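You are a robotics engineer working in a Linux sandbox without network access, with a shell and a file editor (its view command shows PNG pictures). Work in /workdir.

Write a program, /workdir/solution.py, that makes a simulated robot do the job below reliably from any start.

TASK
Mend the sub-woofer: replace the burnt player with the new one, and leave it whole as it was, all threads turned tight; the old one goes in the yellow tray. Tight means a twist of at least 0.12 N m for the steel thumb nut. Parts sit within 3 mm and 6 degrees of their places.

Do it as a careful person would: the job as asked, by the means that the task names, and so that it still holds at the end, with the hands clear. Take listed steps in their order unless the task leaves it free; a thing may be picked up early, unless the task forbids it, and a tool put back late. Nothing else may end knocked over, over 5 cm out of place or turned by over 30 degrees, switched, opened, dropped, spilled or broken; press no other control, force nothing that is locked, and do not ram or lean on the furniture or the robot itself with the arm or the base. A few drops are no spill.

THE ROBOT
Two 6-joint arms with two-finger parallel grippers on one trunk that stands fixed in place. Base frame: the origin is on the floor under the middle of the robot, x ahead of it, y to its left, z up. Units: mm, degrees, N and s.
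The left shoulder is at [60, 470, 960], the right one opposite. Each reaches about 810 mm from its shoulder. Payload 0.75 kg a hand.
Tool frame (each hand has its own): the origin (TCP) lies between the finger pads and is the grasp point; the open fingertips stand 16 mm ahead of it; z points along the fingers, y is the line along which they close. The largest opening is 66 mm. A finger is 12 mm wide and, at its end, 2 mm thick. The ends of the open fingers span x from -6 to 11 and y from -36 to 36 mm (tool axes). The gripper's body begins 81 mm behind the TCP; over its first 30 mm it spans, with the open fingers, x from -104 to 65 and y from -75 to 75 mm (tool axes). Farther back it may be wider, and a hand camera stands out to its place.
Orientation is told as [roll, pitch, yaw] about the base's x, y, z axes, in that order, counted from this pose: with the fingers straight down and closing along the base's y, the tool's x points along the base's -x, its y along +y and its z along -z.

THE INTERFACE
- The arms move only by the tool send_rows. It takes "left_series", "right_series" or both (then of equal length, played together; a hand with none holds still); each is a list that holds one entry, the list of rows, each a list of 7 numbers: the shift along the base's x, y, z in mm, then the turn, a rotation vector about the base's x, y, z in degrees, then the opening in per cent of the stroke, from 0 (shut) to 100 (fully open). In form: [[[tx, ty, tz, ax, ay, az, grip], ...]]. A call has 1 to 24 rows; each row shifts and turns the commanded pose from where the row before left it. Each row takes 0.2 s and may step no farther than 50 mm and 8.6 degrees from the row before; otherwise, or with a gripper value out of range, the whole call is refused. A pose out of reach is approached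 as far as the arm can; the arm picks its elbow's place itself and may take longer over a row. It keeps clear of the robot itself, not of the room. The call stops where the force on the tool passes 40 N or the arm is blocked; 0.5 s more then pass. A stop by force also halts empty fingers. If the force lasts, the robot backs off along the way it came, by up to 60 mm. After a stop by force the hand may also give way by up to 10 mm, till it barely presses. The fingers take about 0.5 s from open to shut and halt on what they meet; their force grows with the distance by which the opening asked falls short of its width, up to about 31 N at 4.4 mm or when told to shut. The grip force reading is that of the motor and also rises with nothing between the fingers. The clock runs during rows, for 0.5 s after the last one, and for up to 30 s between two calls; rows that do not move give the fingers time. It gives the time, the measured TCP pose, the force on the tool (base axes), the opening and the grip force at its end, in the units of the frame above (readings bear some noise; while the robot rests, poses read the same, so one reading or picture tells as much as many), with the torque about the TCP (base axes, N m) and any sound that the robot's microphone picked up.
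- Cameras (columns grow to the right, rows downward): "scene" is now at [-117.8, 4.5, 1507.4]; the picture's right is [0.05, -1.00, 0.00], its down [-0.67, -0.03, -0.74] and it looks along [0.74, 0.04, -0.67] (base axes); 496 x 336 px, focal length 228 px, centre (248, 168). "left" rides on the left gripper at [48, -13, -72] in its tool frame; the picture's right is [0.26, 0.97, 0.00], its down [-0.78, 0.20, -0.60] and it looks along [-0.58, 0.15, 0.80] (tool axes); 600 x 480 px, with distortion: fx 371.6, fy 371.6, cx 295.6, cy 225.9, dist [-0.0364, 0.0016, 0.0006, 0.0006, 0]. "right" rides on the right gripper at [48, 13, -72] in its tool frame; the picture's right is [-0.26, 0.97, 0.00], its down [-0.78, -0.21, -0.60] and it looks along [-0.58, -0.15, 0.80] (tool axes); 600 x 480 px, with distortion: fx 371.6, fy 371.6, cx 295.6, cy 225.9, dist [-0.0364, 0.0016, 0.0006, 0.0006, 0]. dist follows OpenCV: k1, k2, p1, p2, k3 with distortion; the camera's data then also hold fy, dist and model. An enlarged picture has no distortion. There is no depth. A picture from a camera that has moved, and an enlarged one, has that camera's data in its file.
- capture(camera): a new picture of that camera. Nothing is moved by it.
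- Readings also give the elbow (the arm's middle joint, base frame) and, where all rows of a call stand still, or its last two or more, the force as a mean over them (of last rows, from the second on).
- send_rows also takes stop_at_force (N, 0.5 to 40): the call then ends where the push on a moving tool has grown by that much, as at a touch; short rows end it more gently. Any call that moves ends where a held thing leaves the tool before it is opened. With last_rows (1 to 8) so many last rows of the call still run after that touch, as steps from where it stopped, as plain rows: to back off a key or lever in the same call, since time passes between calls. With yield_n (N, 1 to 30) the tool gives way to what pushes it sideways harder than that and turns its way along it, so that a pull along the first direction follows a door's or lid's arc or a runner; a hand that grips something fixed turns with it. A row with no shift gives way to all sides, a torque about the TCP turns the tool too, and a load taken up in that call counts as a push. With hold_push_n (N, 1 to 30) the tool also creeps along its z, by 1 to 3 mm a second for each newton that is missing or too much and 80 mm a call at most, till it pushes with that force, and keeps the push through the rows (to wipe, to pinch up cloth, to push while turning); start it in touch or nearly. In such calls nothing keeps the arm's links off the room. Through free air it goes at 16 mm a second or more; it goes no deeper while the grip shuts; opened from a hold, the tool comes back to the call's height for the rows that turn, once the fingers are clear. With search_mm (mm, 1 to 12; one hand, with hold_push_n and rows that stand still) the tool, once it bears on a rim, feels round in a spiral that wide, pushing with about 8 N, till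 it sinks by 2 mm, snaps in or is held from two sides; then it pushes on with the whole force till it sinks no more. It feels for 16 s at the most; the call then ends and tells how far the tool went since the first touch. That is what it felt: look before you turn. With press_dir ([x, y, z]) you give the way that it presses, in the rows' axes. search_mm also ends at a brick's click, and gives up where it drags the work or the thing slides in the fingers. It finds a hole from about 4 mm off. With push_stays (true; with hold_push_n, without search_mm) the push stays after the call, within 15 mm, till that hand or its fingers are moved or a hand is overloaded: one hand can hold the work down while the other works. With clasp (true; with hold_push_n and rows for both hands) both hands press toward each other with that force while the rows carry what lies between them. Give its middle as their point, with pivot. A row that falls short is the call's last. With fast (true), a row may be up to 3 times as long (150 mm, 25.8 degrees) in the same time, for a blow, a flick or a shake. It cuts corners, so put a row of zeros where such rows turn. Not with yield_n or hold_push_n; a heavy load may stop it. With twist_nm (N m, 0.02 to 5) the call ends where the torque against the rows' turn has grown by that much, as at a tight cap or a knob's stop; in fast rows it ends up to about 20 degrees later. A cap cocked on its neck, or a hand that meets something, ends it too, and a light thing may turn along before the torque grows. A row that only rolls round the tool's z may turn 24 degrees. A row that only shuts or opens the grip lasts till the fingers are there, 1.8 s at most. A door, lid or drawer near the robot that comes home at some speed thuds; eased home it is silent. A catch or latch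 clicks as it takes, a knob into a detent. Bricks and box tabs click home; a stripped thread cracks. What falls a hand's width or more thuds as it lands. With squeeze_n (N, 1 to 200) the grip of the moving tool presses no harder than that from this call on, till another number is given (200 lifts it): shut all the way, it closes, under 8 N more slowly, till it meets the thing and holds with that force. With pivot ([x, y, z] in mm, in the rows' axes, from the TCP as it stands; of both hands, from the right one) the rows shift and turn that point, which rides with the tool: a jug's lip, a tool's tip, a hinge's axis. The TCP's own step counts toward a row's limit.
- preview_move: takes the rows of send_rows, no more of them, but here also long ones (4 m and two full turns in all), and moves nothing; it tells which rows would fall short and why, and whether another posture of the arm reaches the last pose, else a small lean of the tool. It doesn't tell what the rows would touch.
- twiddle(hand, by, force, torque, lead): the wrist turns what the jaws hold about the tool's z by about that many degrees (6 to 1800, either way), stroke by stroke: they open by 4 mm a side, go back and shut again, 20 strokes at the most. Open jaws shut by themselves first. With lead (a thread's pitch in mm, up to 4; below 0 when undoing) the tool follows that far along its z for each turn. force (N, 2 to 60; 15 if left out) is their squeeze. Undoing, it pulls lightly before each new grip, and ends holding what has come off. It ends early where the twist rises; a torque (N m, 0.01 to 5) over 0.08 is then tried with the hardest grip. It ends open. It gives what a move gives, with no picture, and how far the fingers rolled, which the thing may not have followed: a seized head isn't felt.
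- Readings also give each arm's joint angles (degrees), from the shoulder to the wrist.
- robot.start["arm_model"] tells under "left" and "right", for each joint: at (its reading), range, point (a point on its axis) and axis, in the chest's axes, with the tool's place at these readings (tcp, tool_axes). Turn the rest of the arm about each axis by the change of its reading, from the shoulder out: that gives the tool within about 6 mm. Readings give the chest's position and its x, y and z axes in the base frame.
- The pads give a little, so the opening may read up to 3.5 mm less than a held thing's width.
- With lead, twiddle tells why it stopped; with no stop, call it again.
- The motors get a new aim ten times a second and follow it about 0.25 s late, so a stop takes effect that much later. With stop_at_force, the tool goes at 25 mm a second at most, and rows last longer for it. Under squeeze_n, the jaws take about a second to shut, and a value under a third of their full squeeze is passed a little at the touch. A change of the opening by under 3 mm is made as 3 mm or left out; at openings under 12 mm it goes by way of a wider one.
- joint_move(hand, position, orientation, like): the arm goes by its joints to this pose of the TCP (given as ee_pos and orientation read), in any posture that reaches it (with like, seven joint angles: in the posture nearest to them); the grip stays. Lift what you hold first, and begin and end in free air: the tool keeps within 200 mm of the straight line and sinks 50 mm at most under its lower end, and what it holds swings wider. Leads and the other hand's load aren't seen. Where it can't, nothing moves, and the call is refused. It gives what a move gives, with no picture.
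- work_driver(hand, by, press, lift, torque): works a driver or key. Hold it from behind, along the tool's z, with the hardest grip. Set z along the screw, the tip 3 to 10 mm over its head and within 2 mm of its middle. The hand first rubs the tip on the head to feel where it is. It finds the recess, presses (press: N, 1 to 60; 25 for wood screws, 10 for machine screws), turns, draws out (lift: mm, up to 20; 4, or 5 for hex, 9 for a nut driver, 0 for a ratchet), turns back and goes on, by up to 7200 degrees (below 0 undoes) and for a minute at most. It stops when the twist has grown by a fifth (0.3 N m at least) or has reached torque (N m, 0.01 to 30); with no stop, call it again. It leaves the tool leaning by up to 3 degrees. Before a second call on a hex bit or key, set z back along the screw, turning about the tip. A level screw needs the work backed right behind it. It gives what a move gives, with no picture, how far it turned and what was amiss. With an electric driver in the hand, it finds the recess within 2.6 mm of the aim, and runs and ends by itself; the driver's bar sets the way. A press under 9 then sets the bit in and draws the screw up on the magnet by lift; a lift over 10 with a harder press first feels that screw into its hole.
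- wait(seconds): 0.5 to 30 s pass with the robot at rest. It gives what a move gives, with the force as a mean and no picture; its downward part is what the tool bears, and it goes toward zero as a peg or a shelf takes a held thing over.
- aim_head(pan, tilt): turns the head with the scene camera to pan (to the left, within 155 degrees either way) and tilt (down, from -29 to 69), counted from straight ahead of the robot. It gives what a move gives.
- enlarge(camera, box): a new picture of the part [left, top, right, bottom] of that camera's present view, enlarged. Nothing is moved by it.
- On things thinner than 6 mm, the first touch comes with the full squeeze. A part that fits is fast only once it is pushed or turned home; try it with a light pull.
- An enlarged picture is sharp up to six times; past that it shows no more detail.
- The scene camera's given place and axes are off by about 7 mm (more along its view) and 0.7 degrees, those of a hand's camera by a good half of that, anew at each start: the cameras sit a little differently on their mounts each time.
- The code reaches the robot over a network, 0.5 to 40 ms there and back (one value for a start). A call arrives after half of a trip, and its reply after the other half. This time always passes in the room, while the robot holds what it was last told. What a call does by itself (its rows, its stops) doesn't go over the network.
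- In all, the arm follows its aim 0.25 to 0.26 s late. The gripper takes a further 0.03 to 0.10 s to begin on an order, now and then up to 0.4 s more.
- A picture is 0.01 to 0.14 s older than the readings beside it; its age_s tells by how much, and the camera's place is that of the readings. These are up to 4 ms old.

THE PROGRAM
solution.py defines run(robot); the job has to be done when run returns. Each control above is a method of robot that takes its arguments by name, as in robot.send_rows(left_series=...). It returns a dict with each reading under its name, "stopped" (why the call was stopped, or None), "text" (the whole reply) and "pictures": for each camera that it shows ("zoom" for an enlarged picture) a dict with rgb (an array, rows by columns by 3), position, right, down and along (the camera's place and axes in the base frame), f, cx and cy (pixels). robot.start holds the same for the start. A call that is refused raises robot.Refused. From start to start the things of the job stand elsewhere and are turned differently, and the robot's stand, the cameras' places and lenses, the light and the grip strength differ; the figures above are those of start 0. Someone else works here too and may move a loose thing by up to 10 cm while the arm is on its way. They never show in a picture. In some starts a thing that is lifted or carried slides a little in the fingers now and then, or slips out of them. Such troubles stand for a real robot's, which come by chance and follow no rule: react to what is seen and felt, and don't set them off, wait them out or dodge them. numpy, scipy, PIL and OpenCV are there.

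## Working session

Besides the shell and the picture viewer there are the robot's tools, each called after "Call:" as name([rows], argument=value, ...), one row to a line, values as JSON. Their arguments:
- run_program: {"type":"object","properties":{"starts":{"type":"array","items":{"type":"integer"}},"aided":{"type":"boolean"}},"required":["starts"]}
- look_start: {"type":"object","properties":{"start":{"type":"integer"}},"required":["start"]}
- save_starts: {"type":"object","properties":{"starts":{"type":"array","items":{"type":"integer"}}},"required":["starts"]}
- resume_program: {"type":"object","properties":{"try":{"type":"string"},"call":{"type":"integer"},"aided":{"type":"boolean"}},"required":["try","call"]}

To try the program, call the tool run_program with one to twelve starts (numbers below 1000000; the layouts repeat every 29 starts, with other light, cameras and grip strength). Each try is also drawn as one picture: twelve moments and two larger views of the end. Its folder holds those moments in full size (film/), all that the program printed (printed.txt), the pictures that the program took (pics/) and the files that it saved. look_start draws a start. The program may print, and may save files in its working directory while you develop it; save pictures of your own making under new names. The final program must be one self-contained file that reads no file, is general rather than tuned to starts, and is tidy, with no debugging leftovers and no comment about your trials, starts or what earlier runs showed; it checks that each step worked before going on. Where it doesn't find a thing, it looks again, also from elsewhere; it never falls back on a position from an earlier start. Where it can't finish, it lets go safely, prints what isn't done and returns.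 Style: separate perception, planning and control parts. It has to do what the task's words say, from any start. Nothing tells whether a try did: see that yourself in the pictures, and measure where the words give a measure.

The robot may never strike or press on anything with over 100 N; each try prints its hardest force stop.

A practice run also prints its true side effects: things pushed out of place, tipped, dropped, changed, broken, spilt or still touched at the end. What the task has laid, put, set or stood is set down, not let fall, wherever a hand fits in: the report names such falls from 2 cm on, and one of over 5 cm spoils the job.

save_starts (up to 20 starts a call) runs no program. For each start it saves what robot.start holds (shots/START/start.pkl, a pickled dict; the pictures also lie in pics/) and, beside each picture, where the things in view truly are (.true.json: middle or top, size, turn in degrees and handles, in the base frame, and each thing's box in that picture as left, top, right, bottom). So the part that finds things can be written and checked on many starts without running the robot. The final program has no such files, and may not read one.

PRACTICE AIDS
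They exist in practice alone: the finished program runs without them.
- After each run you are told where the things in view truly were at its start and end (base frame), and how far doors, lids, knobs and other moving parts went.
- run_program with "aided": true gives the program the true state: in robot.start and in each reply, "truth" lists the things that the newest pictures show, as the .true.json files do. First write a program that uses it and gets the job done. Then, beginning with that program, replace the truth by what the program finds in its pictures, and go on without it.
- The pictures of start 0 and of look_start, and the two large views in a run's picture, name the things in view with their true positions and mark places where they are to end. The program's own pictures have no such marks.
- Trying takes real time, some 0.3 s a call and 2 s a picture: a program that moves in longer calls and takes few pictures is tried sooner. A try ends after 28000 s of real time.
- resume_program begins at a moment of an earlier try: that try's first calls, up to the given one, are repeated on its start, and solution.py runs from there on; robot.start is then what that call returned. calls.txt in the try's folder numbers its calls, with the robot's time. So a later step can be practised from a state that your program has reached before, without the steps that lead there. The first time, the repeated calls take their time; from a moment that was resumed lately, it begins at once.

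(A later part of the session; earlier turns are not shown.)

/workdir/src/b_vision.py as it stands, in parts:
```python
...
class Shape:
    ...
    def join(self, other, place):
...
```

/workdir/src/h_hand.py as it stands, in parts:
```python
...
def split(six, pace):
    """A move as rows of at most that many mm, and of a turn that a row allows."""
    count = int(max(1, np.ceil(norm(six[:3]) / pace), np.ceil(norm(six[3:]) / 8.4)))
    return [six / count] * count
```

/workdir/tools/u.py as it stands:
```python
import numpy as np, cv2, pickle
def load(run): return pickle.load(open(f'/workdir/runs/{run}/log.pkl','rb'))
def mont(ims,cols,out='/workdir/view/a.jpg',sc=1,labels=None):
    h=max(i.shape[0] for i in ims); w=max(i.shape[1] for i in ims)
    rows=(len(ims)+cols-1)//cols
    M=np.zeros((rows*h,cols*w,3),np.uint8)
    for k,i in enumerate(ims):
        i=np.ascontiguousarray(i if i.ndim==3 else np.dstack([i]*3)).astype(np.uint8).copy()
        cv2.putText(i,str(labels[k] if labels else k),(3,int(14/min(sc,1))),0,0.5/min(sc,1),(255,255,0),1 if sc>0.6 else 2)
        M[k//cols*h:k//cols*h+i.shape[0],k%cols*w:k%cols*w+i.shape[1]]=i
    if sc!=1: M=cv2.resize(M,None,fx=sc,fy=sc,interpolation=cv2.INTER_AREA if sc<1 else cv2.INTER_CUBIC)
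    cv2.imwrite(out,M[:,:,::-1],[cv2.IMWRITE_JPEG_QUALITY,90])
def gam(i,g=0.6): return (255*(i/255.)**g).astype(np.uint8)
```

```bash
cd /workdir; cat src/i_eyes.py src/c_shapes.py
```

```text
# ======================================================================================
# Looking: taking pictures from the right places, and keeping the beliefs up to date
# ======================================================================================

TABLE_GUESS = 740.
FOUND, SURE = .42, .6  # the least scores at which a thing counts as seen, and as found where it wasn't expected


class Eyes:
    def __init__(self, robot, bench, hands, calibration):
        self.robot, self.bench, self.hands, self.calibration = robot, bench, hands, calibration
        self.scene_fix = np.eye(4)  # brings the scene camera into line with the hands

    # ---- pictures

    def zoomed(self, camera, view, points):
        """An enlarged picture of these points (camera frame), if they are in the camera's view."""
        pixels, size = view.project(points), (view.width, view.height)
        low, high = np.clip(pixels.min(0), 0, size), np.clip(pixels.max(0), 0, size)
        if (high - low).min() < 20:
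            return view
        return View(self.robot.enlarge(camera=camera, box=[int(value) for value in (*low, *high)])["pictures"]["zoom"])

    def scene(self, centre, reach):
        view = View(self.robot.capture(camera="scene")["pictures"]["scene"])
        corners = centre + grid((-1, 1), (-1, 1), (0, 1)) * np.r_[np.broadcast_to(reach, 2), 40]
        view = self.zoomed("scene", view, apply(inv(self.scene_fix @ view.read), corners))
        view.pose = self.scene_fix @ view.read
        return view

    def through(self, hand, of_load=False):
        view, mount = View(self.robot.capture(camera=hand.side)["pictures"][hand.side]), self.calibration.mount(hand.side)
        view.pose = hand.pose @ mount
        view.screens.append((finger_shape(hand.opening, .7), inv(mount)))
        if hand.load and not of_load:
            view.screens.append((hand.load.shape, inv(mount) @ hand.load.local))
        return view

    def look_at(self, hand, target, distance, roll=0., lean=0.):
        tool = viewpoint(hand.arm, hand.told_mount, target, distance, roll, lean)
        while apply(tool, TIP * UP)[2] < self.bench.table + CRUISE + 10:
            distance += 10
            tool = viewpoint(hand.arm, hand.told_mount, target, distance, roll, lean)
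        hand.grip = 100.
        hand.travel(tool)
        return self.through(hand)

    def views_around(self, centre):
        """Views for a search, nearest first, each with the middle and the radius of what it covers."""
        for hand in self.hands.values():
            hand.retire()
        centre = np.r_[centre[:2], self.bench.table]
        tiles = sorted(grid((330, 560), np.arange(-460, 461, 230), [centre[2]]), key=lambda tile: norm(tile - centre))
        for tile in [centre] + tiles:
            yield self.scene(tile, 170), tile, 135
        for tile in [centre] + tiles[:6]:
            for hand in sorted(self.hands.values(), key=lambda hand: norm(tile - hand.arm.shoulder)):
                if 330 < norm(tile - hand.arm.shoulder) < 800 and not hand.load:
                    view = self.look_at(hand, tile, 340)
                    hand.retire()
                    yield view, tile, 150

    # ---- the sub-woofer

    def spot_woofer(self, view, centre, radius, rise):
        shape = self.bench.assembly()
        score, T = best_standing(view, shape, overhead_guesses(view, shape, centre, radius, range(0, 360, 4)), rise)
        return level(T) if score > FOUND - .07 else None

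    def survey(self):
        """Finds the things of the job, gauges both arms against the sub-woofer and maps the table."""
        for hand in self.hands.values():
            hand.restate_aim()
            hand.retire()
        for pan in (0, 35, -35):
            self.robot.aim_head(pan=pan, tilt=52)
            middle = apply(spin(pan), (460, 0, TABLE_GUESS))
            wide = self.scene(middle, (280, 600))
            box = self.spot_woofer(wide, middle, 400, 3)
            if box is not None:
                box = self.spot_woofer(self.scene(apply(box, DECK * UP), 150), box[:3, 3], 40, 5)
            if box is not None:
                break
        else:
            raise Mishap("the sub-woofer was not found")
        self.calibration.state[-4:] = *box[:3, 3], heading(box)
        for hand in sorted(self.hands.values(), key=lambda hand: norm(box[:3, 3] - hand.arm.shoulder)):
            self.gauge(hand)
        self.scene_fix = self.calibration.box() @ inv(box) @ self.scene_fix
        wide.pose = self.scene_fix @ wide.read
        middle[2] = self.bench.table
        for part in (self.bench.tray, self.bench.new):
            self.seek(part, part.pose[:3, 3] if self.spot(wide, part, middle, 400) else middle)
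        self.bench.ground = ground_map(wide, self.bench.resting(), self.bench.table)

    def gauge(self, hand):
        """Learns where the camera sits from the fingers, then the arm's errors from several views."""
        stations = (280, 0, 0), (230, 55, 5), (230, -55, 5), (190, 0, 25), (170, 0, 0)
        best = 0.
        for station in stations:
            self.look_at(hand, apply(self.calibration.box(), PANEL_TOP * UP), *station)
            views, shapes = [], []
            for opening in (36, Hand.STROKE):
                hand.set_grip(opening)
                views.insert(0, View(self.robot.capture(camera=hand.side)["pictures"][hand.side]))
                shapes.insert(0, finger_shape(hand.opening))
            score, seen = fit_fingers(views, shapes, inv(hand.told_mount))
            if score > best:
                best, self.calibration.mounts[hand.side] = score, inv(seen)
            if best > .6:
                break
        for station in stations:
            self.sight(hand, self.look_at(hand, apply(self.calibration.box(), PANEL_TOP * UP), *station), 0)
        hand.retire()

    def sight(self, hand, view=None, doubt=1.5):
        """Measures the sub-woofer from a hand's camera. It may have slid by `doubt` mm, or been moved."""
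        whole, shape, calibration = view or self.through(hand), self.bench.assembly(), self.calibration
        view = whole.behind(part for part in self.bench.parts if part.carrier is self.bench.woofer and not part.seated)
        frame = inv(calibration.mount(hand.side))

        def best_fit(reach):
            expected = inv(view.pose) @ calibration.box()
            starts = [expected] + (swivel_guesses(view, shape, expected, reach) if reach else [])
            return max((refine(view, shape, expected, frame, (20, 20, 20, 6, 6, 6) if not doubt else (8, 8, 3, 1, 1, 4), start)
                        for start in starts), key=lambda fit: fit.merit)

        fit = best_fit(0)
        if fit.merit < .62 or not doubt:
            fit = best_fit(70)
        if fit.merit < FOUND:
            box = self.spot_woofer(view, calibration.box()[:3, 3], 140, 2)
            if box is not None:
                calibration.move_box(box)
                fit = best_fit(20)
        if fit.merit < FOUND:
            raise Lost(self.bench.woofer)
        sighting = hand.side, hand.read, hand.joints, fit, frame
        calibration.doubt_box(doubt, doubt / 2)
        if calibration.surprise(*sighting) > 6:
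            calibration.doubt_box(15, 6)
        calibration.learn(*sighting)
        whole.pose = hand.pose @ calibration.mount(hand.side)
        return whole

    def inspect(self, hand):
        """Measures the sub-woofer from where all of it is in view."""
        self.sight(hand, self.look_at(hand, apply(self.calibration.box(), PANEL_TOP * UP), 210))

    # ---- loose parts

    def accept(self, view, part, guesses, rise, lean=.7, least=FOUND):
        """Takes the best of the guesses for the part's place, if the picture bears it out.
        Less will do where it is just as believed, so that a part may be half hidden."""
        others = [other.pose[:3, 3] for other in self.bench.resting(part) if other.width == part.width]
        guesses = [guess for guess in guesses if all(norm(guess[:3, 3] - other) > 14 for other in others)]
        score, T = best_standing(view, part.shape, guesses, rise, lean)
        unmoved = T is not None and part.pose is not None and norm(gap(T, part.pose)[:6 if part.period else 3]) < 4
        if score < least - .12 * unmoved:
            return False
        T = level(T) @ slope(T) if part in self.bench.flat else level(T)
        if part.pose is not None and part.period < 360:
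            change = heading(T) - heading(part.pose)
            T = T @ spin((wrap(change, part.period) if part.period else 0) - change)
        aboard = T[2, 3] > self.bench.table + DECK - 10 and part is not self.bench.panel
        part.place(T, self.bench.woofer if aboard else None)
        return True

    def spot(self, view, part, centre, radius):
        """Looks for a part that stands within the radius of the centre and at its level, or that lies as before."""
        guesses = overhead_guesses(view, part.shape, centre, radius, np.arange(0, part.period or 1, 5))
        if part.pose is not None:
            guesses.append(level(pose(part.pose[:3, :3], np.r_[part.pose[:2, 3], centre[2]])))
        if part not in self.bench.flat:
            return self.accept(view, part, guesses, .3)
        return self.accept(view, part, guesses + guesses_near(view, part.shape, part.pose), 1, 2, (FOUND + SURE) / 2)

    def search(self, view, part, centre, radius):
        """Looks for a part at every level over a place of the table, and for a flat one also askew."""
        if part not in self.bench.flat:
            return any(self.spot(view, part, centre + floor * UP, radius) for floor in self.bench.floors(part))
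        centres = [centre + height * UP for height in (0, 28, 55, DECK + 2, DECK + 25)]
        return self.accept(view, part, askew_guesses(view, part.shape, centres, radius, np.arange(0, part.period, 5)), 10, 8, SURE)

    def confirm(self, hand, part):
        """Measures a thing from close by, where it is believed to be."""
        view = self.through(hand)
        if self.bench.woofer in (part, part.carrier):
            view = self.sight(hand, view).behind(player for player in (self.bench.old, self.bench.new) if player.seated)
        if not (part is self.bench.woofer or part.seated or self.accept(view, part, guesses_near(view, part.shape, part.pose), 2)):
            raise Lost(part)

    def locate(self, hand, part):
        """Looks for a part from well above the place where it was last seen."""
        place = self.bench.footing(part)
        if not self.spot(self.look_at(hand, place + part.height * UP, 200 + part.half[0]), part, place, 120):
            raise Lost(part)

    def review(self, near):
        """Has the scene camera check the loose things that someone may have moved to or from a place."""
        for part in (self.bench.tray, self.bench.new):
            place = self.bench.footing(part)
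            if part.carrier is None and norm(place - near) < 300 and not self.spot(self.scene(place, 170), part, place, 120):
                self.seek(part, place)

    def find_again(self, part):
        """Looks for a thing that has gone: first from over its last place, then everywhere."""
        bench, place = self.bench, part.pose[:3, 3]
        hand = min(self.hands.values(), key=lambda hand: norm(hand.pose[:3, 3] - place))
        if hand.load:
            return self.seek(part, place)
        if part is not bench.panel and norm(bench.off_seat(part)[:2]) < 30 and self.in_seat(hand, part):
            return
        centre = np.r_[place[:2], bench.table]
        views = (self.look_at(hand, centre + 50 * UP, 230 + part.half[0], *station) for station in ((0, 0), (60, 10), (-60, 10)))
        if not any(self.search(view, part, centre, 120) for view in views):
            self.seek(part, place)
        off = bench.off_seat(part)
        if norm(off[:2]) < 12 and (not part.period or part is bench.panel and off[2] < 6):
            bench.seat(part, THREAD_LENGTH * (part in bench.nuts))

    def in_seat(self, hand, part):
        """Finds the sub-woofer anew, and tells whether the part is in its seat there."""
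        bench, place = self.bench, part.pose
        try:
            view = self.sight(hand, self.look_at(hand, np.r_[place[:2, 3], bench.table + DECK], 190))
        except Lost:
            self.seek(bench.woofer, place[:3, 3])
            return True
        if part is bench.woofer:
            return True
        if not part.seated:
            bench.seat(part, THREAD_LENGTH * (part in bench.nuts))
        score, T = best_standing(view, part.shape, [part.pose])
        if score < FOUND - .1 or norm(gap(T, part.pose)[:3]) > 3:
            part.place(place)
        return part.seated

    def seek(self, part, near):
        """Searches the whole table for a thing."""
        for view, centre, radius in self.views_around(near):
            if part is self.bench.woofer:
                box = self.spot_woofer(view, centre, radius + 100, 2)
                if box is not None:
                    return self.calibration.move_box(box)
            elif self.search(view, part, centre, radius):
                return
        raise Mishap(f"the {part.name} was not found")

    def check_load(self, hand, part, held, standing=False):
        """How a part sits between the fingers. One view tells little of its depth, but while the
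        part is still standing its height is known, and later it can only have slid downward."""
        view, camera = self.through(hand, of_load=True), inv(self.calibration.mount(hand.side))
        pads = shift(1.5, 0, TIP - 4)
        if standing:
            spread, starts = (2.5, .6, .15, .4, .6, 1.5), grid((0, -3, 3), [0], [0], [0])
        elif part is self.bench.panel:
            spread, starts = (1, .3, 2, 2, 5, 4), grid([0], (0, 3), (0, -5, 5), (0, -3, 3, -6, 6))
        elif part.period:
            spread, starts = (2, .3, 2, 1, 5, 1.5), grid((0, -3, 3), (0, 3, 6), (0, -5, 5), [0])
        else:
            spread, starts = (.3, .2, 1, .2, .4, 1), grid([0], (0, 2.5, 5), [0], [0])
        starts = [camera @ pads @ motion((x, 0, z, 0, swing, roll)) @ inv(pads) @ held for x, z, swing, roll in starts]
        fit = max((refine(view, part.shape, camera @ held, camera @ pads, spread, start) for start in starts),
                  key=lambda fit: fit.merit)
        return inv(camera) @ fit.T if fit.merit > .37 else held


# ======================================================================================
# Perception: what the things look like. Each has its origin in the middle of its underside
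# and its x along its length; in the sub-woofer, x points to the bass port.
# ======================================================================================

TIP = 16.  # from the TCP to the fingertips
DECK, TUBE_TOP, PANEL_TOP = 110., 116.5, 142.  # the board under the face panel, the port's tube in it, and that panel
SHAFTS = [(-76., 38.), (-40., 38.), (-4., 38.)]
STUDS = [(-83., -38.), (23., -38.)]
CRADLE = (-30., -38.)
PORT = (62., 0.)
TRAY_FLOOR = 4.
THREAD_PITCH, THREAD_LENGTH = .8, 5.2


def finger_shape(opening, grown=0.):
    shape = Shape(.8)
    for side in (-1, 1):
        y = opening / 2 - .09
        front, rear, outer = np.array([[7.2, side * y, TIP], [-2.6, side * y, TIP - .19], [7.2, side * (y + 2.06), TIP]])
        for start, end in ((rear, rear + 40 * np.array([-.358, side * .1, -1])), (front, rear),
                           (outer + 30 * np.array([.202, side * .438, -1]), outer)):
            inset = .5 * unit(end - start)
            shape.line(start + inset, end - inset, -side)
        normals = np.array([[0, 0, 1], [1, 0, .202], [-1, 0, .358], [0, -side, -.1], [0, side, .438], [0, 0, -1]])
        shape.hull(normals, (normals * [front, front, rear, front, outer, -80 * UP]).sum(1) + grown)
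        y0, y1 = sorted((side * (y + 4), side * (y + 30)))
        shape.block(0, 28, y0, y1, -70, -36)
    return shape


def cabinet_shape():
    shape = Shape(2.)
    shape.rect(-104.6, 104.6, -74.6, 74.6, DECK)
    shape.block(-104.5, 104.5, -74.5, 74.5, 0, DECK)
    shape.block(-50, 50, -83, -74.5, 10, 100)
    shape.rect(-90.1, 13.4, 15.6, 61.8, 111.3, -1)
    shape.circle(*PORT, TUBE_TOP, 20.4, -1)
    shape.post(*PORT, DECK, TUBE_TOP, 24)
    for x, y in SHAFTS:
        shape.circle(x, y, 125.8, 8, 1)
        shape.post(x, y, DECK, 125.8, 8)
        shape.post(x, y, 135, 153, 3, -1)
    for x, y in STUDS:
        shape.post(x, y, 112, 133, 2.4, 0)
    for x, y in grid((-97, 97), (-67, 67)):
        shape.block(x - 4.5, x + 4.5, y - 4.5, y + 4.5, DECK, 117.5)
    ribs = Shape(2.)
    for x, y, dx, dy in ((0, 17.1, 42, 1.5), (0, -17.1, 42, 1.5), (44.15, 0, 1.5, 15), (-44.15, 0, 1.5, 15)):
        ribs.rect(x - dx, x + dx, y - dy, y + dy, 0, -1)
        ribs.block(x - dx, x + dx, y - dy, y + dy, 0, 4)
    return shape.join(ribs, (*CRADLE, DECK))


def panel_shape():
    shape = Shape(2.5)
    shape.rect(-105, 105, -75, 75, 32)
    shape.block(-105, 105, -75, 75, -1, 32)
    for y in (12, 5, -2, -9):
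        shape.rect(-90, 0, y - 2.5, y, 32, -1)
    shape.rect(-67.5, 7.5, -50.5, -25.5, 32, -1)
    for x, y in SHAFTS:
        shape.circle(x, y, 32, 5, -1)
    shape.circle(*PORT, 40, 29)
    shape.circle(*PORT, 40, 24.9)
    shape.circle(*PORT, 30.1, 21.5, -1)
    shape.post(*PORT, 32, 40, 29)
    shape.bore(*PORT, 30, 40, 24.9)
    shape.paint(GREY, grid((-97, 20, 97), (-65, 20, 65)), 32)
    return shape


def knob_shape():
    shape = Shape(1.2)
    shape.circle(0, 0, 15, 8)
    shape.circle(0, 0, 13.7, 8.9)
    shape.circle(0, 0, 0, 8.9, -1)
    shape.post(0, 0, 0, 13.7, 8.9, -1)
    shape.post(0, 0, 13.7, 15, 8)
    shape.paint(DARK, ring(5.5, 8), 15)
    return shape


def nut_shape():
    shape = Shape(1.)
    shape.circle(0, 0, 12, 10.6)
    shape.circle(0, 0, 3, 10.6)
    shape.circle(0, 0, 12, 2.75)
    shape.post(0, 0, 0, 12, 10.6)
    shape.paint(GREY, ring(6.5, 8), 12)
    return shape


def frame_shape():
    shape = Shape(2.)
    shape.rect(-63, 63, -19, 19, 4.5)
    shape.rect(-37.5, 37.5, -12.3, 12.3, 4.5)
    for side in (-1, 1):
        shape.circle(53 * side, 0, 4.5, 3.6)
        shape.block(-63, 63, *sorted((12.3 * side, 19 * side)), 0, 4.5)
        shape.block(*sorted((37.5 * side, 63 * side)), -19, 19, 0, 4.5)
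    shape.paint(GREY, grid((-56, -44, 44, 56), (-11, 11)), 4.5)
    return shape


def player_shape(new):
    shape = Shape(1.5)
    shape.rect(-34.9, 34.9, -10.6, 10.6, 33)
    shape.block(-34.9, 34.9, -10.6, 10.6, 9, 33)
    shape.rect(-42, 42, -15, 15, 9)
    shape.block(-42, 42, -15, 15, 0, 9)
    shape.paint(GREEN, np.r_[grid((-30, -10, 10, 30), (-13, 13)), grid((-39, 39), (-8, 8))], 9)
    for x in (-27.4, -19.5, -11.6, -3.7) if new else (-27.4,):
        shape.rect(x - 3.1, x + 3.1, -8.3, -3.7, 33, 1)
    if new:
        shape.rect(5.8, 21.2, 1.3, 7.5, 33, 1)
        shape.rect(7.2, 19.8, 2.7, 6.1, 33, -1)
        shape.paint(DARK, [(-32, 4), (-14, -2), (2, 6), (2, 0), (2, -6), (25, 3), (31, 3), (28, 7)], 33)
    else:
        shape.circle(-7.3, .6, 33, 9.5, 1)
        shape.rect(17.7, 35.5, -6, 6, 33, 1)
    return shape


def tray_shape():
    shape = Shape(3.)
    shape.rect(-60, 60, -42.5, 42.5, 21.5)
    shape.block(-60, 60, -42.5, 42.5, 0, 4)
    for side in (-1, 1):
        shape.block(-60, 60, *sorted((39.5 * side, 42.5 * side)), 0, 21.5)
        shape.block(*sorted((57 * side, 60 * side)), -42.5, 42.5, 0, 21.5)
    shape.paint(YELLOW, grid((-45, -15, 15, 45), (-30, 30)), 14)
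    return shape
```

```bash
cd /workdir; ls runs | tail -20; ls runs/060_start2011 | head; cat runs/060_start2011/printed.txt; wc -l runs/060_start2011/calls.txt; head -c 600 runs/060_start2011/calls.txt; cat mk.sh; ls exp tools
```

```text
056_start1017
056_start1018
056_start1019
057_start1000
058_start1000
059_start1000
060_start2002
060_start2006
060_start2007
060_start2011
060_start2012
060_start2013
060_start2014
060_start2015
060_start2017
060_start2019
060_start2022
060_start2025
061_start2011
061_start2015
calls.txt
film
film.png
pics
printed.txt
solution.py
Trying again: the clamp frame is not where it was expected.
Trying again: the sub-woofer is not where it was expected.
Trying again: something is in the way of the left hand.
Trying again: the sub-woofer is not where it was expected.
Trying again: the sub-woofer is not where it was expected.
Trying again: the sub-woofer is not where it was expected.
Trying again: the sub-woofer is not where it was expected.
Stopped: the sub-woofer is not where it was expected. Not done: lift off the clamp frame; put the burnt player in the tray; put in the new player; put back the clamp frame; screw on thumb nut 1; screw on thumb nut 2; tighten thumb nut 1; tighten thumb nut 2; press the face panel home; press knob 1 home; press knob 2 home; press knob 3 home; slide the sub-woofer back.
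541 runs/060_start2011/calls.txt
1 0.8 s joint_move
2 4.5 s send_rows
3 5.2 s joint_move
4 9.0 s send_rows
5 10.2 s aim_head
6 10.2 s capture
7 10.2 s enlarge
8 11.4 s capture
9 11.4 s enlarge
10 16.3 s send_rows
11 16.3 s capture
12 17.2 s send_rows
13 17.2 s capture
14 18.2 s send_rows
15 18.2 s capture
16 21.0 s send_rows
17 21.0 s capture
18 26.2 s send_rows
19 26.2 s capture
20 32.6 s send_rows
21 32.6 s capture
22 37.7 s send_rows
23 37.7 s capture
24 41.9 s send_rows
25 41.9 s capture
26 48.0 s send_rows
27 52.9 s send_rows
28 52.9 s capture
29 53.9 s send_rows
30 53.9 s capture
31 54.8 s send_rows
32 54.8 s capture
33#!/bin/bash
# mk.sh exp_file|- [run step]: dev build, resuming before that step.  mk.sh final: plain build
cd /workdir
if [ "$1" = final ]; then cat src/*.py | sed -e :a -e '/^\n*$/{$d;N;ba' -e '}' > solution.py; else
cat src/*.py exp/common.py > solution.py; [ "$1" != - ] && cat $1 >> solution.py
if [ -n "$2" ]; then python3 -c "import zlib;print('STATE=',zlib.compress(open('runs/$2/state$3.pkl','rb').read()))" >> solution.py; grep -E "STEP $3 |END" $(ls runs/$2/full.txt runs/$2/printed.txt 2>/dev/null| head -1) | head -1; fi; fi
python3 -m py_compile solution.py
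exp:
common.py
drop.py
e1.py
e10.py
e11.py
e12.py
e2.py
e3.py
e4.py
e5.py
e6.py
e7.py
e8.py
e9.py
id.py
n.py
p.py
s.py
stop16.py
stop6.py
t.py
y.py

tools:
dry.py
ed.py
fingerfit.py
ground.py
idc.py
idv.py
knobs.py
mc.py
mont.py
moved.py
nuts.py
r.sh
rows.sh
show.py
show2.py
st.py
strokes.py
tw.py
u.py
v.py
```

```bash
cd /workdir; cat dev.py; cat exp/s.py; cat exp/drop.py; cat exp/stop6.py
```

```text
import numpy as np, pickle, cv2
from scipy.spatial.transform import Rotation as Rot
R0=np.diag([-1.,1,-1])
def ori(rpy): return Rot.from_euler('xyz',rpy,degrees=True).as_matrix()@R0
class Arm:
    def __init__(s,robot,side):
        s.r=robot; s.side=side; s.last=robot.start
        s.p,s.R=s.meas(); s.g=s.last[side+'_grip_width']/0.66 if s.last[side+'_grasp_force']<3 else 0
        s.g=min(s.g,100)
    def meas(s):
        return np.array(s.last[s.side+'_ee_pos']),ori(s.last[s.side+'_orientation'])
    def rows(s,rows,**k):
        for i in range(0,len(rows),24):
            s.last=s.r.send_rows(**{s.side+'_series':[[list(map(float,x)) for x in rows[i:i+24]]]},**k)
            if s.last['stopped']: print('STOP',s.last['stopped']); break
        return s.last
    def move(s,p,R=None,g=None,step=30,hold=0,**k):
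        p=np.array(p,float); R=s.R if R is None else R
        if g is not None: s.g=g
        d=p-s.p; w=Rot.from_matrix(R@s.R.T).as_rotvec(degrees=True)
        n=int(max(1,np.ceil(np.linalg.norm(d)/step),np.ceil(np.linalg.norm(w)/8)))
        s.rows([[*(d/n),*(w/n),s.g]]*n+[[0]*6+[s.g]]*hold,**k); s.p=p; s.R=R
        return s.last
    def rel(s,d,**k): return s.move(s.p+np.array(d,float),**k)
    def grip(s,g,n=1,**k):
        s.g=g; return s.rows([[0]*6+[g]]*n,**k)
    def show(s,t=''):
        L=s.last; a=s.side
        print(t,'t',L['time'],'cmd',s.p.round(1),'pos',L[a+'_ee_pos'],'o',L[a+'_orientation'],'F',L[a+'_force'],'T',L[a+'_torque'],'w',L[a+'_grip_width'],L[a+'_grasp_force'])
    def cap(s):
        r=s.r.capture(camera=s.side); return r['pictures'][s.side]
def extra(r):
    return [l for l in r['text'].split('\n') if not l.startswith(('left','right','time','chest','head'))]
SH={'left':np.array([60,470,960.]),'right':np.array([60,-470,960.])}
def reach(side,p,R): return np.linalg.norm(np.array(p)-199.7*R[:,2]-SH[side])
def lean(side,p,yaw,deg):
    d=np.array(p,float)-SH[side]; d[2]=0; d/=np.linalg.norm(d)
    return Rot.from_rotvec(np.radians(deg)*np.cross(d,[0,0,1.])).as_matrix()@ori([0,0,yaw])
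LOG=[]
def rec(A,tag='',cam=None,box=None):
    cam=cam or A.side
    if box is None: r=A.r.capture(camera=cam); pic=r['pictures'][cam]
    else: r=A.r.enlarge(camera=cam,box=[int(b) for b in box]); pic=r['pictures']['zoom']
    LOG.append(dict(tag=tag,side=A.side,cam=cam,pic=pic,cmd=(A.p.copy(),A.R.copy()),truth=r.get('truth'),read={k:v for k,v in A.last.items() if k not in('pictures','text','truth')}))
    return pic
def dump(): pickle.dump(LOG,open('log.pkl','wb'))
ATTEMPTS=5
@hook(Job,'check_seat')
def _(f,s,h,p):
    g=s.bench.off_seat
    def spy(*a): r=g(*a); say('  seat',p.name,r); return r
    s.bench.off_seat=spy
    try: f(s,h,p)
    finally: del s.bench.off_seat
ATTEMPTS=6
RNG=np.random.default_rng(); DROPS={k for k in ('8','11') if RNG.random()<.4}
@hook(Hand,'come_down')
def _(f,h,way,aim):
    k=CTX[-1]
    if h.load and k in DROPS and len(way)>4:
        DROPS.remove(k); c=[i for i in range(len(way)-1) if norm(gap(way[i+1],way[i])[:2])>8] or [0]
        i=RNG.choice(c); h.follow(way[:i+1]+[moved(way[i],RNG.random()*gap(way[i+1],way[i]))],0)
        say('** DROP',h.load.name,apply(inv(h.calibration.box()),h.load.pose[:3,3])); h.send([STILL]*5,[min(100,(h.opening+6)/.66)]*2+[0.]*3)
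    return f(h,way,aim)
@hook(Eyes,'find_again')
def _(f,s,p):
    try: f(s,p)
    finally:
        t=[t for t in PX.truth or [] if p.name[-5:] in t['name'] and 'centre' in t]; B=inv(s.bench.woofer.pose)
        if p in s.bench.flat: say('** found',apply(B@p.pose,p.height/2*UP).round(),rotvec(slope(p.pose))[:2].round(),round(heading(B@p.pose)),'true',*[(apply(B,t['centre']).round(),t.get('tilt')) for t in t])
STOP=6
_run=run
def run(robot):
    _run(robot); raise RuntimeError('dev build: stopped on purpose')
```

```bash
cd /workdir; cat exp/common.py; cat tools/dry.py tools/st.py tools/r.sh tools/ed.py
```

```text
# ---------------------------------------------------------------- development harness
import sys, pickle, functools, traceback
np.set_printoptions(precision=1, suppress=True, linewidth=200)
LOG=[]; CTX=[]; STATE=None; STOP=99; CALLS0=0
def extra(r): return [l for l in r['text'].split('\n') if not l.startswith(('left_','right_','left joints','right joints','time','chest','head ','stops so far'))]
class Proxy:
    def __init__(s,r,n=0): s.r=r; s.n=n; s.t=0; s.start=r.start; s.Refused=r.Refused; s.truth=None; s.rows=open('rows.txt','w')
    def __getattr__(s,k):
        def f(**a):
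            r=getattr(s.r,k)(**a); s.n+=1; s.t=r.get('time',s.t)
            if r.get('pictures'): s.pic=list(r['pictures'].values())[0]; s.truth=r.get('truth')
            s.last=r
            if k=='send_rows' and extra(r): say('  !',r['stopped'],*extra(r))
            return r
        return f
    def __reduce__(s): return (get_proxy,())
def get_proxy(): return PX
FULL=open('full.txt','w')
def say(*a):
    print('%4d %4.0f'%(PX.n,PX.t),*a,file=FULL,flush=True)
    if LOUD or '**' in str(a[0]) or a[0]=='END': print(PX.n,'s'+CTX[-1],*a)
LOUD=False; Shape.bores=[]
def tru(*names):
    for t in PX.truth or []:
        if 'centre' in t and any(n in t['name'] for n in names): say('    true',t['name'],t['centre'],t.get('yaw'),t.get('tilt'),t.get('foot_top_z'))
def hook(cls,name):
    def deco(g):
        f=getattr(cls,name); setattr(cls,name,functools.wraps(f)(lambda *a,**k:g(f,*a,**k)))
    return deco
def tipbox(h): return apply(inv(h.calibration.box())@h.pose,(0,0,16))
def keep(view,tag):
    p=dict(PX.pic); p['rgb']=cv2.imencode('.png',view.rgb)[1]
    view.log=dict(tag=CTX[-1]+':'+tag,n=PX.n,pic=p,pose=view.pose,screens=list(view.screens),truth=PX.truth,fits=[]); LOG.append(view.log); return view
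@hook(Eyes,'through')
def _(f,s,h,of_load=False):
    v=keep(f(s,h,of_load),'load' if of_load else h.side); v.log.update(tool=h.pose,mount=s.calibration.mount(h.side),box=s.calibration.box(),opening=h.opening); return v
@hook(Eyes,'scene')
def _(f,s,*a): return keep(f(s,*a),'scene')
_refine=refine; BEST=[]
def refine(view,shape,*a,**k):
    f=_refine(view,shape,*a,**k); BEST.append((f.merit,f,view,shape)); return f
def best():
    m,f,v,sh=max(BEST,key=lambda b:b[0]); v.log['fits'].append((sh,f.T)); return 'm%.2f n%d'%(m,f.count)
@hook(Eyes,'sight')
def _(f,s,h,*a):
    BEST.clear(); b=s.calibration.box()
    try: return f(s,h,*a)
    finally:
        t=best(); d=gap(s.calibration.box(),b)[[0,1,2,5]]
        if norm(d)>2.5 and CTX[-1]!='0' or float(t[1:5])<.58: say('  sight',t,d)
_bs=best_standing; SC=[0]
def best_standing(view,shape,*a,**k):
    r=_bs(view,shape,*a,**k); SC[0]=r[0]
    if r[1] is not None: view.log['fits'].append((shape,inv(view.pose)@r[1]))
    return r
@hook(Eyes,'accept')
def _(f,s,v,p,*a,**k):
    b=p.pose; r=f(s,v,p,*a,**k); say('  see',p.name,'%.2f'%SC[0],r and (p.pose[:3,3] if b is None else gap(p.pose,b)[[0,1,2,5]]),*(['tilt',rotvec(slope(p.pose))[:2],'box',apply(inv(s.bench.woofer.pose),p.pose[:3,3])] if r and (tilt(p.pose)>7 or len(a)>2 and a[1]==10) else [])); return r
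@hook(Eyes,'check_load')
def _(f,s,h,p,held,**k):
    BEST.clear(); r=f(s,h,p,held,**k); say('  load',best(),gap(r@shift(*p.hold),held@shift(*p.hold)),'w',h.opening); return r
@hook(Hand,'send')
def _(f,h,steps,*a,**k):
    try: return f(h,steps,*a,**k)
    finally: print(PX.n,PX.t,h.side[0],len(steps),np.sum(steps,0),'tip',tipbox(h),'F',h.force,'Tz %.2f'%h.twist,'w',h.opening,'lag',gap(h.aim,h.read)-h.free_lag,*extra(PX.last),file=PX.rows,flush=True); h.fmin=min(getattr(h,'fmin',0),h.force[2])
@hook(Hand,'sink')
def _(f,h,g,*a,**k): r=f(h,g,*a,**k); say('  sink left %.1f'%r,'xy',h.miss(g)[:2],'F',h.force); return r
@hook(Hand,'pull')
def _(f,h,*a): h.fmin=0; r=f(h,*a); say('  pull',a,r,'Fmin',h.fmin,'w',h.opening) if h.grip==0 or h.fmin<-7 else None; return r
@hook(Hand,'press')
def _(f,h,*a): z=h.pose[2,3]; r=f(h,*a); say('  press',r,'F',h.force,'dz %.1f'%(h.pose[2,3]-z),'strain %.0f'%h.strain); return r
TW=[]
@hook(Hand,'wind')
def _(f,h,*a): n=PX.n; r=f(h,*a); TW.append('%.0f%s'%(100*r,'|'*(a[1]>9))); return r
@hook(Skills,'tighten')
def _(f,*a):
    TW.clear()
    try: return f(*a)
    finally: say('  twists',*TW)
@hook(Mishap,'__init__')
def _(f,s,*a): f(s,*a); say('  no room' if isinstance(s,NoRoom) else '  ** MISHAP',*a,[x.name for x in traceback.extract_stack() if x.name not in('<lambda>','_','__init__')][-3:])
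@hook(Skills,'grasp')
def _(f,s,h,p,*a):
    f(s,h,p,*a)
    if GRASP_PICS: v=s.eyes.through(h); v.log.update(tag='grasp '+p.name,part=p.pose)
GRASP_PICS=False
@hook(Hand,'settle')
def _(f,h,g,*a):
    n=PX.n; f(h,g,*a)
    if PX.n-n>3: say('  settle',PX.n-n,h.miss(g),gap(g,h.pose)[3:],'slack %.0f'%h.arm.slack(h.read))
@hook(Planner,'leg')
def _(f,s,p,*a):
    g=f(s,p,*a)
    if not p.plumb or not g.last or g.makeshift: say('  leg',g.side,'stance',rotvec(g.stance),'lean',round(180-tilt(g.grasp)),g.makeshift,g.target[:2,3],round(heading(g.target)),g.last)
    return g
class Pk(pickle.Pickler):
    def persistent_id(s,o):
        if isinstance(o,Proxy): return 'PX'
        if isinstance(o,type) and globals().get(o.__name__) is o and o.__module__==Proxy.__module__: return o.__name__
class Un(pickle.Unpickler):
    def persistent_load(s,i): return globals()[i]
def save(o,name):
    with open(name,'wb') as f: Pk(f).dump(o)
def after(job): pass
def run(robot):
    global PX
    import io, zlib
    PX=Proxy(robot); first=0
    if STATE:
        job,first,PX.n=Un(io.BytesIO(zlib.decompress(STATE))).load()
        for h in job.hands.values():
            if h.side+'_ee_pos' in robot.start: h.note(robot.start)
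        job.planner.shunned=[]; job.bench.flat=[job.bench.panel,job.bench.frame]
        fresh=Bench(job.eyes.calibration)
        for a,b in zip([job.bench.woofer]+job.bench.parts,[fresh.woofer]+fresh.parts):
            a.__dict__={**b.__dict__,**{k:v for k,v in a.__dict__.items() if k in('carrier','local','seated')}}
    else: job=Job(PX)
    try:
        for k,(name,f,a) in enumerate(job.steps()):
            if k<first: continue
            if k>=STOP: break
            CTX.append(str(k)); say('STEP',k,name)
            job.attempt(f,*a) if hasattr(job,'attempt') else f(*a)
            save((job,k+1,PX.n),'state%d.pkl'%(k+1))
        CTX.append('x'); say('END'); after(job)
    except Exception: print(''.join(traceback.format_exc().splitlines(True)[-1 if isinstance(sys.exc_info()[1],Mishap) else -7:]))
    finally: save(LOG,'log.pkl')
exec(open('/workdir/tools/st.py').read())
ims=[]
for run in sys.argv[1:]:
    job=state(run,1); b=job.bench; P=job.planner; out=[run]
    for p in (b.tray,b.new): p.local[2,3]=b.table
    def lay(part,base,places,prices=0.,loosen=None):
        for k in range(4):
            g=P.leg(part,base.pose@np.array(places) if base else places,prices); part.place(g.target,b.woofer if base is b.woofer and g.last else None)
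            if not part.plumb or not g.last or g.side!=P.worker: out.append('%s:%s%d/%d%s'%(part.name[:5],g.side[0],180-tilt(g.grasp),norm(rotvec(g.stance)),'' if g.last else '>'))
            if g.last: return
        raise Mishap('relay')
    def slide(goal): s,h=P.slide(goal); out.append('slide %s %s%d'%(gap(goal,b.woofer.pose)[:2].round(),s[0],180-tilt(h))); job.eyes.calibration.move_box(goal@shift(62,3)@spin(8)@shift(-66,0)); out.append('sl%d'%P.arms[P.worker].slack(b.woofer.pose@shift(z=26)@b.nuts[1].seat@grasps(b.nuts[1])[0][0]))
    job.eyes.review=job.eyes.locate=lambda *a:None; job.lay=lay; job.skills.slide=slide; H=None
    try:
        for n,f,a in job.steps()[1:10]: f(*a)
        H=Relief(b).heights
        for p in (b.new,b.frame,*b.nuts,b.panel,*b.knobs): lay(p,b.woofer,[p.seat@spin(a) for a in range(0,360,p.period or 180)]); b.seat(p)
        if norm(gap(job.home,b.woofer.pose))>12: slide(job.home)
    except Mishap as m: out.append('FAIL %s'%m)
    print(P.worker[0],*out); H=P.booked_relief(None).heights if H is None else H
    ims.append(np.swapaxes(np.clip(np.sqrt(H)*20,0,255).astype(np.uint8),0,1)[::-1,::-1][:,:520])
mont(ims,4,sc=.6,labels=sys.argv[1:])
exec(open('/workdir/tools/v.py').read())
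np.set_printoptions(precision=1,suppress=True,linewidth=200)
PX=None
def state(run,k):
    job=Un(open(f'/workdir/runs/{run}/state{k}.pkl','rb')).load()[0]; job.planner.shunned=[]; fresh=Bench(job.eyes.calibration)
    for a,b in zip([job.bench.woofer]+job.bench.parts,[fresh.woofer]+fresh.parts): a.__dict__={**b.__dict__,**{k:v for k,v in a.__dict__.items() if k in('carrier','local','seated')}}
    return job
#!/bin/bash
awk -v a=$2 -v b=$3 '$1>=a&&$1<=b' runs/$1/rows.txt | sed -E 's/ +/ /g; s/\[ /[/g; s/ \]/]/g; s/ Tz [-.0-9]*//; s/ lag \[([^ ]+ [^ ]+ [^ ]+)[^]]*\]/ lag \1/; s/\(left hand\).*//; s/\(right hand\).*//' | cut -c1-${4:-170}
def sub(f,a,b):
    f='/workdir/'+(f if '/' in f else 'src/'+f+'.py'); s=open(f).read(); assert a in s,(f,a); open(f,'w').write(s.replace(a,b,1))
def cut(f,a,z,b):
    f='/workdir/'+(f if '/' in f else 'src/'+f+'.py'); s=open(f).read(); i=s.index(a); j=s.index(z,i) if z else len(s); open(f,'w').write(s[:i]+b+s[j:])
```

```bash
cd /workdir; r=runs/055_start121; sed -n '/STEP 5 /,/STEP 6 /p' $r/full.txt | cut -c1-220 | head -50;  sed -n '/STEP 16 /,/STEP 17 /p' $r/full.txt | cut -c1-220 | head -40; grep -n "pop" $r/rows.txt | cut -c1-250
```

```text
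 249  354 STEP 5 lift off the face panel
 255  365   load m0.67 n317 [ 0.2 -0.3  0.1 -0.3 -0.   0.4] w 57.3
 268  377   ! None heard: pop
 268  377   pull (6, 34) True Fmin -21.6 w 57.3
 272  387   load m0.67 n319 [-0.1  0.1  0.6 -0.8 -1.1 -0.1] w 57.3
 276  392   sink left -0.4 xy [0.  0.5] F [-3.2  2.7 12.9]
 280  397   see face panel 0.66 [-0.5  0.5  0.2  0.2]
 280  397 STEP 6 undo thumb nut 1
1027 1683 STEP 16 press the face panel home
1031 1691   see face panel 0.81 [-3.7  1.5  0.9 -0.2]
1033 1695   see face panel 0.65 [-0.3 -1.5  0.  -0.1]
1038 1704   load m0.66 n313 [-0.  -0.1  0.2  0.6 -0.5  0.3] w 57.3
1043 1708   pull (5, 16, 8) True Fmin -8.7 w 57.3
1047 1719   load m0.59 n313 [-0.1  0.   0.1  0.1 -0.   0. ] w 57.3
1056 1731   sink left 1.3 xy [-0.2  0.7] F [ 2.6 -2.2  8.2]
1063 1738   ! None heard: snap
1063 1738   press True F [-6.1  6.9 17.2] dz -1.4 strain -23
1067 1743   seat face panel [0. 0. 0. 0. 0. 0.]
1067 1743 STEP 17 press knob 1 home
81:116 171.1 l 2 [ 0.8 -1.3  3.  -0.4 -0.3  0. ] tip [-74.2  37.6 148.4] F [-1.8  3.4 -4.2] Tz -0.03 w 16.8 lag [ 3.3 -6.2 13.1 -1.9 -1.3 -0.1] heard: pop
146:188 266.8 l 2 [ 0.8 -1.1  3.  -0.3 -0.3 -0. ] tip [-35.2  40.7 149.4] F [-2.8  4.5 -7.4] Tz -0.06 w 17.2 lag [ 5.8 -9.1 22.4 -2.7 -2.4 -0. ] heard: pop
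187:235 332.1 l 2 [ 1.   0.1  3.  -0.3 -0.3  0. ] tip [  5.   31.9 168.5] F [ 6.1 -5.3 -2.4] Tz 0.00 w 17.2 lag [ 3.5 -0.7 14.8 -1.1 -1.3  0.1] heard: pop
216:268 377.0 l 2 [ 1.2  0.5  3.  -0.2 -0.3  0. ] tip [ 64.9  -6.5 159.4] F [-4.6  1.5 -8.7] Tz -0.08 w 57.3 lag [ 8.4  1.7 26.7 -2.3 -2.6  0.9] heard: pop
```

```bash
cd /workdir; for r in runs/05[0-5]_*; do [ -f $r/full.txt ] || continue; a=$(sed -n '/STEP 5 /,/STEP 6 /p' $r/full.txt | grep -E "pull \(6" | sed -E 's/.*pull \(6, (3.)[^)]*\) (T|F)[a-z]* Fmin ([-0-9.]*).*/\2\3/' | tr '\n' ' '); b=$(sed -n '/press the face panel/,/press knob 1/p' $r/full.txt | grep -E " press (T|F)" | sed -E 's/.*press (T|F)[a-z]* F \[.* ([-0-9.]+)\].*/\1\2/' | tr '\n' ' '); echo "${r#runs/} $a| $b"; done | sed 's/_start/:/' | column -c 200
```

```text
bash: column: command not found
```

```bash
cd /workdir; ./mk.sh -; head -c 1500 tools/v.py; python3 - <<'E'
import glob,re
d={}
for r in sorted(glob.glob('/workdir/runs/05[0-5]_*')):
    import os
    if os.path.exists(r+'/state1.pkl'): d[int(r.split('start')[1])%29]=r.split('/')[-1]
print(len(d),' '.join(d[k] for k in sorted(d)))
open('/tmp/all29.txt','w').write(' '.join(d[k] for k in sorted(d)))
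E
./mk.sh final
```

```text
import sys,glob; sys.path[:0]=['/workdir/tools']
from u import *
exec(''.join(open(f).read() for f in sorted(glob.glob('/workdir/src/*.py'))))
def mkview(l):
    v=View(l['pic']); v.pose=l['pose']
    if l.get('mount') is not None: v.screens=[(finger_shape(l['opening'],.7),inv(l['mount']))]
    return v
def draw(view,shape,T,im=None,col=(255,0,0),up=1,g=.8):
    im=cv2.resize(gam(view.rgb,g),None,fx=up,fy=up,interpolation=cv2.INTER_CUBIC) if im is None else im
    for u in outline(view,shape,T)[1]: cv2.circle(im,tuple(np.round(((u+.5)*up-.5)*16).astype(int)),10,col,-1,cv2.LINE_AA,4)
    return im
def ortho(v,T,x0,x1,y0,y1,z,S=3,g=1):
    X,Y=np.meshgrid(np.arange(x0,x1,1/S),np.arange(y1,y0,-1/S)); uv=v.project(apply(T,np.dstack([X,Y,X*0+z]))).astype(np.float32)
    o=gam(cv2.remap(v.rgb,uv[...,0],uv[...,1],cv2.INTER_CUBIC),g); st=20 if S<4 else 10
    for x in range(-200,201,st):
        if x0<x<x1: cv2.putText(o,str(x),(int((x-x0)*S)-10,o.shape[0]-3),0,.35,(255,0,255))
        for y in range(-200,201,st): cv2.circle(o,(int((x-x0)*S),int((y1-y)*S)),1,(255,0,255),-1)
    for y in range(-200,201,st): cv2.putText(o,str(y),(1,int((y1-y)*S)+4),0,.35,(255,0,255))
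    return o
def truthpose(l,name,k=0):
    t=[t for t in l['truth'] if name in t['name'] and 'centre' in t][k]; return shift(*t['centre'][:2],t['foot_top_z'][0])@spin(t['yaw']+90)
def bundle(make,par,views,Ts,widths=(4,3,2,1.5,1,1),tie=None,ps=(10,3)):
    """fits shape parameters (dict) and per-view poses"""
    keys=lis29 054_start87 055_start146 054_start89 053_start90 052_start62 055_start121 055_start122 054_start94 052_start66 051_start67 055_start126 053_start98 053_start99 055_start129 053_start101 052_start73 055_start132 054_start104 055_start134 052_start77 055_start136 055_start137 055_start138 053_start81 055_start140 054_start112 055_start142 053_start85 053_start86
```

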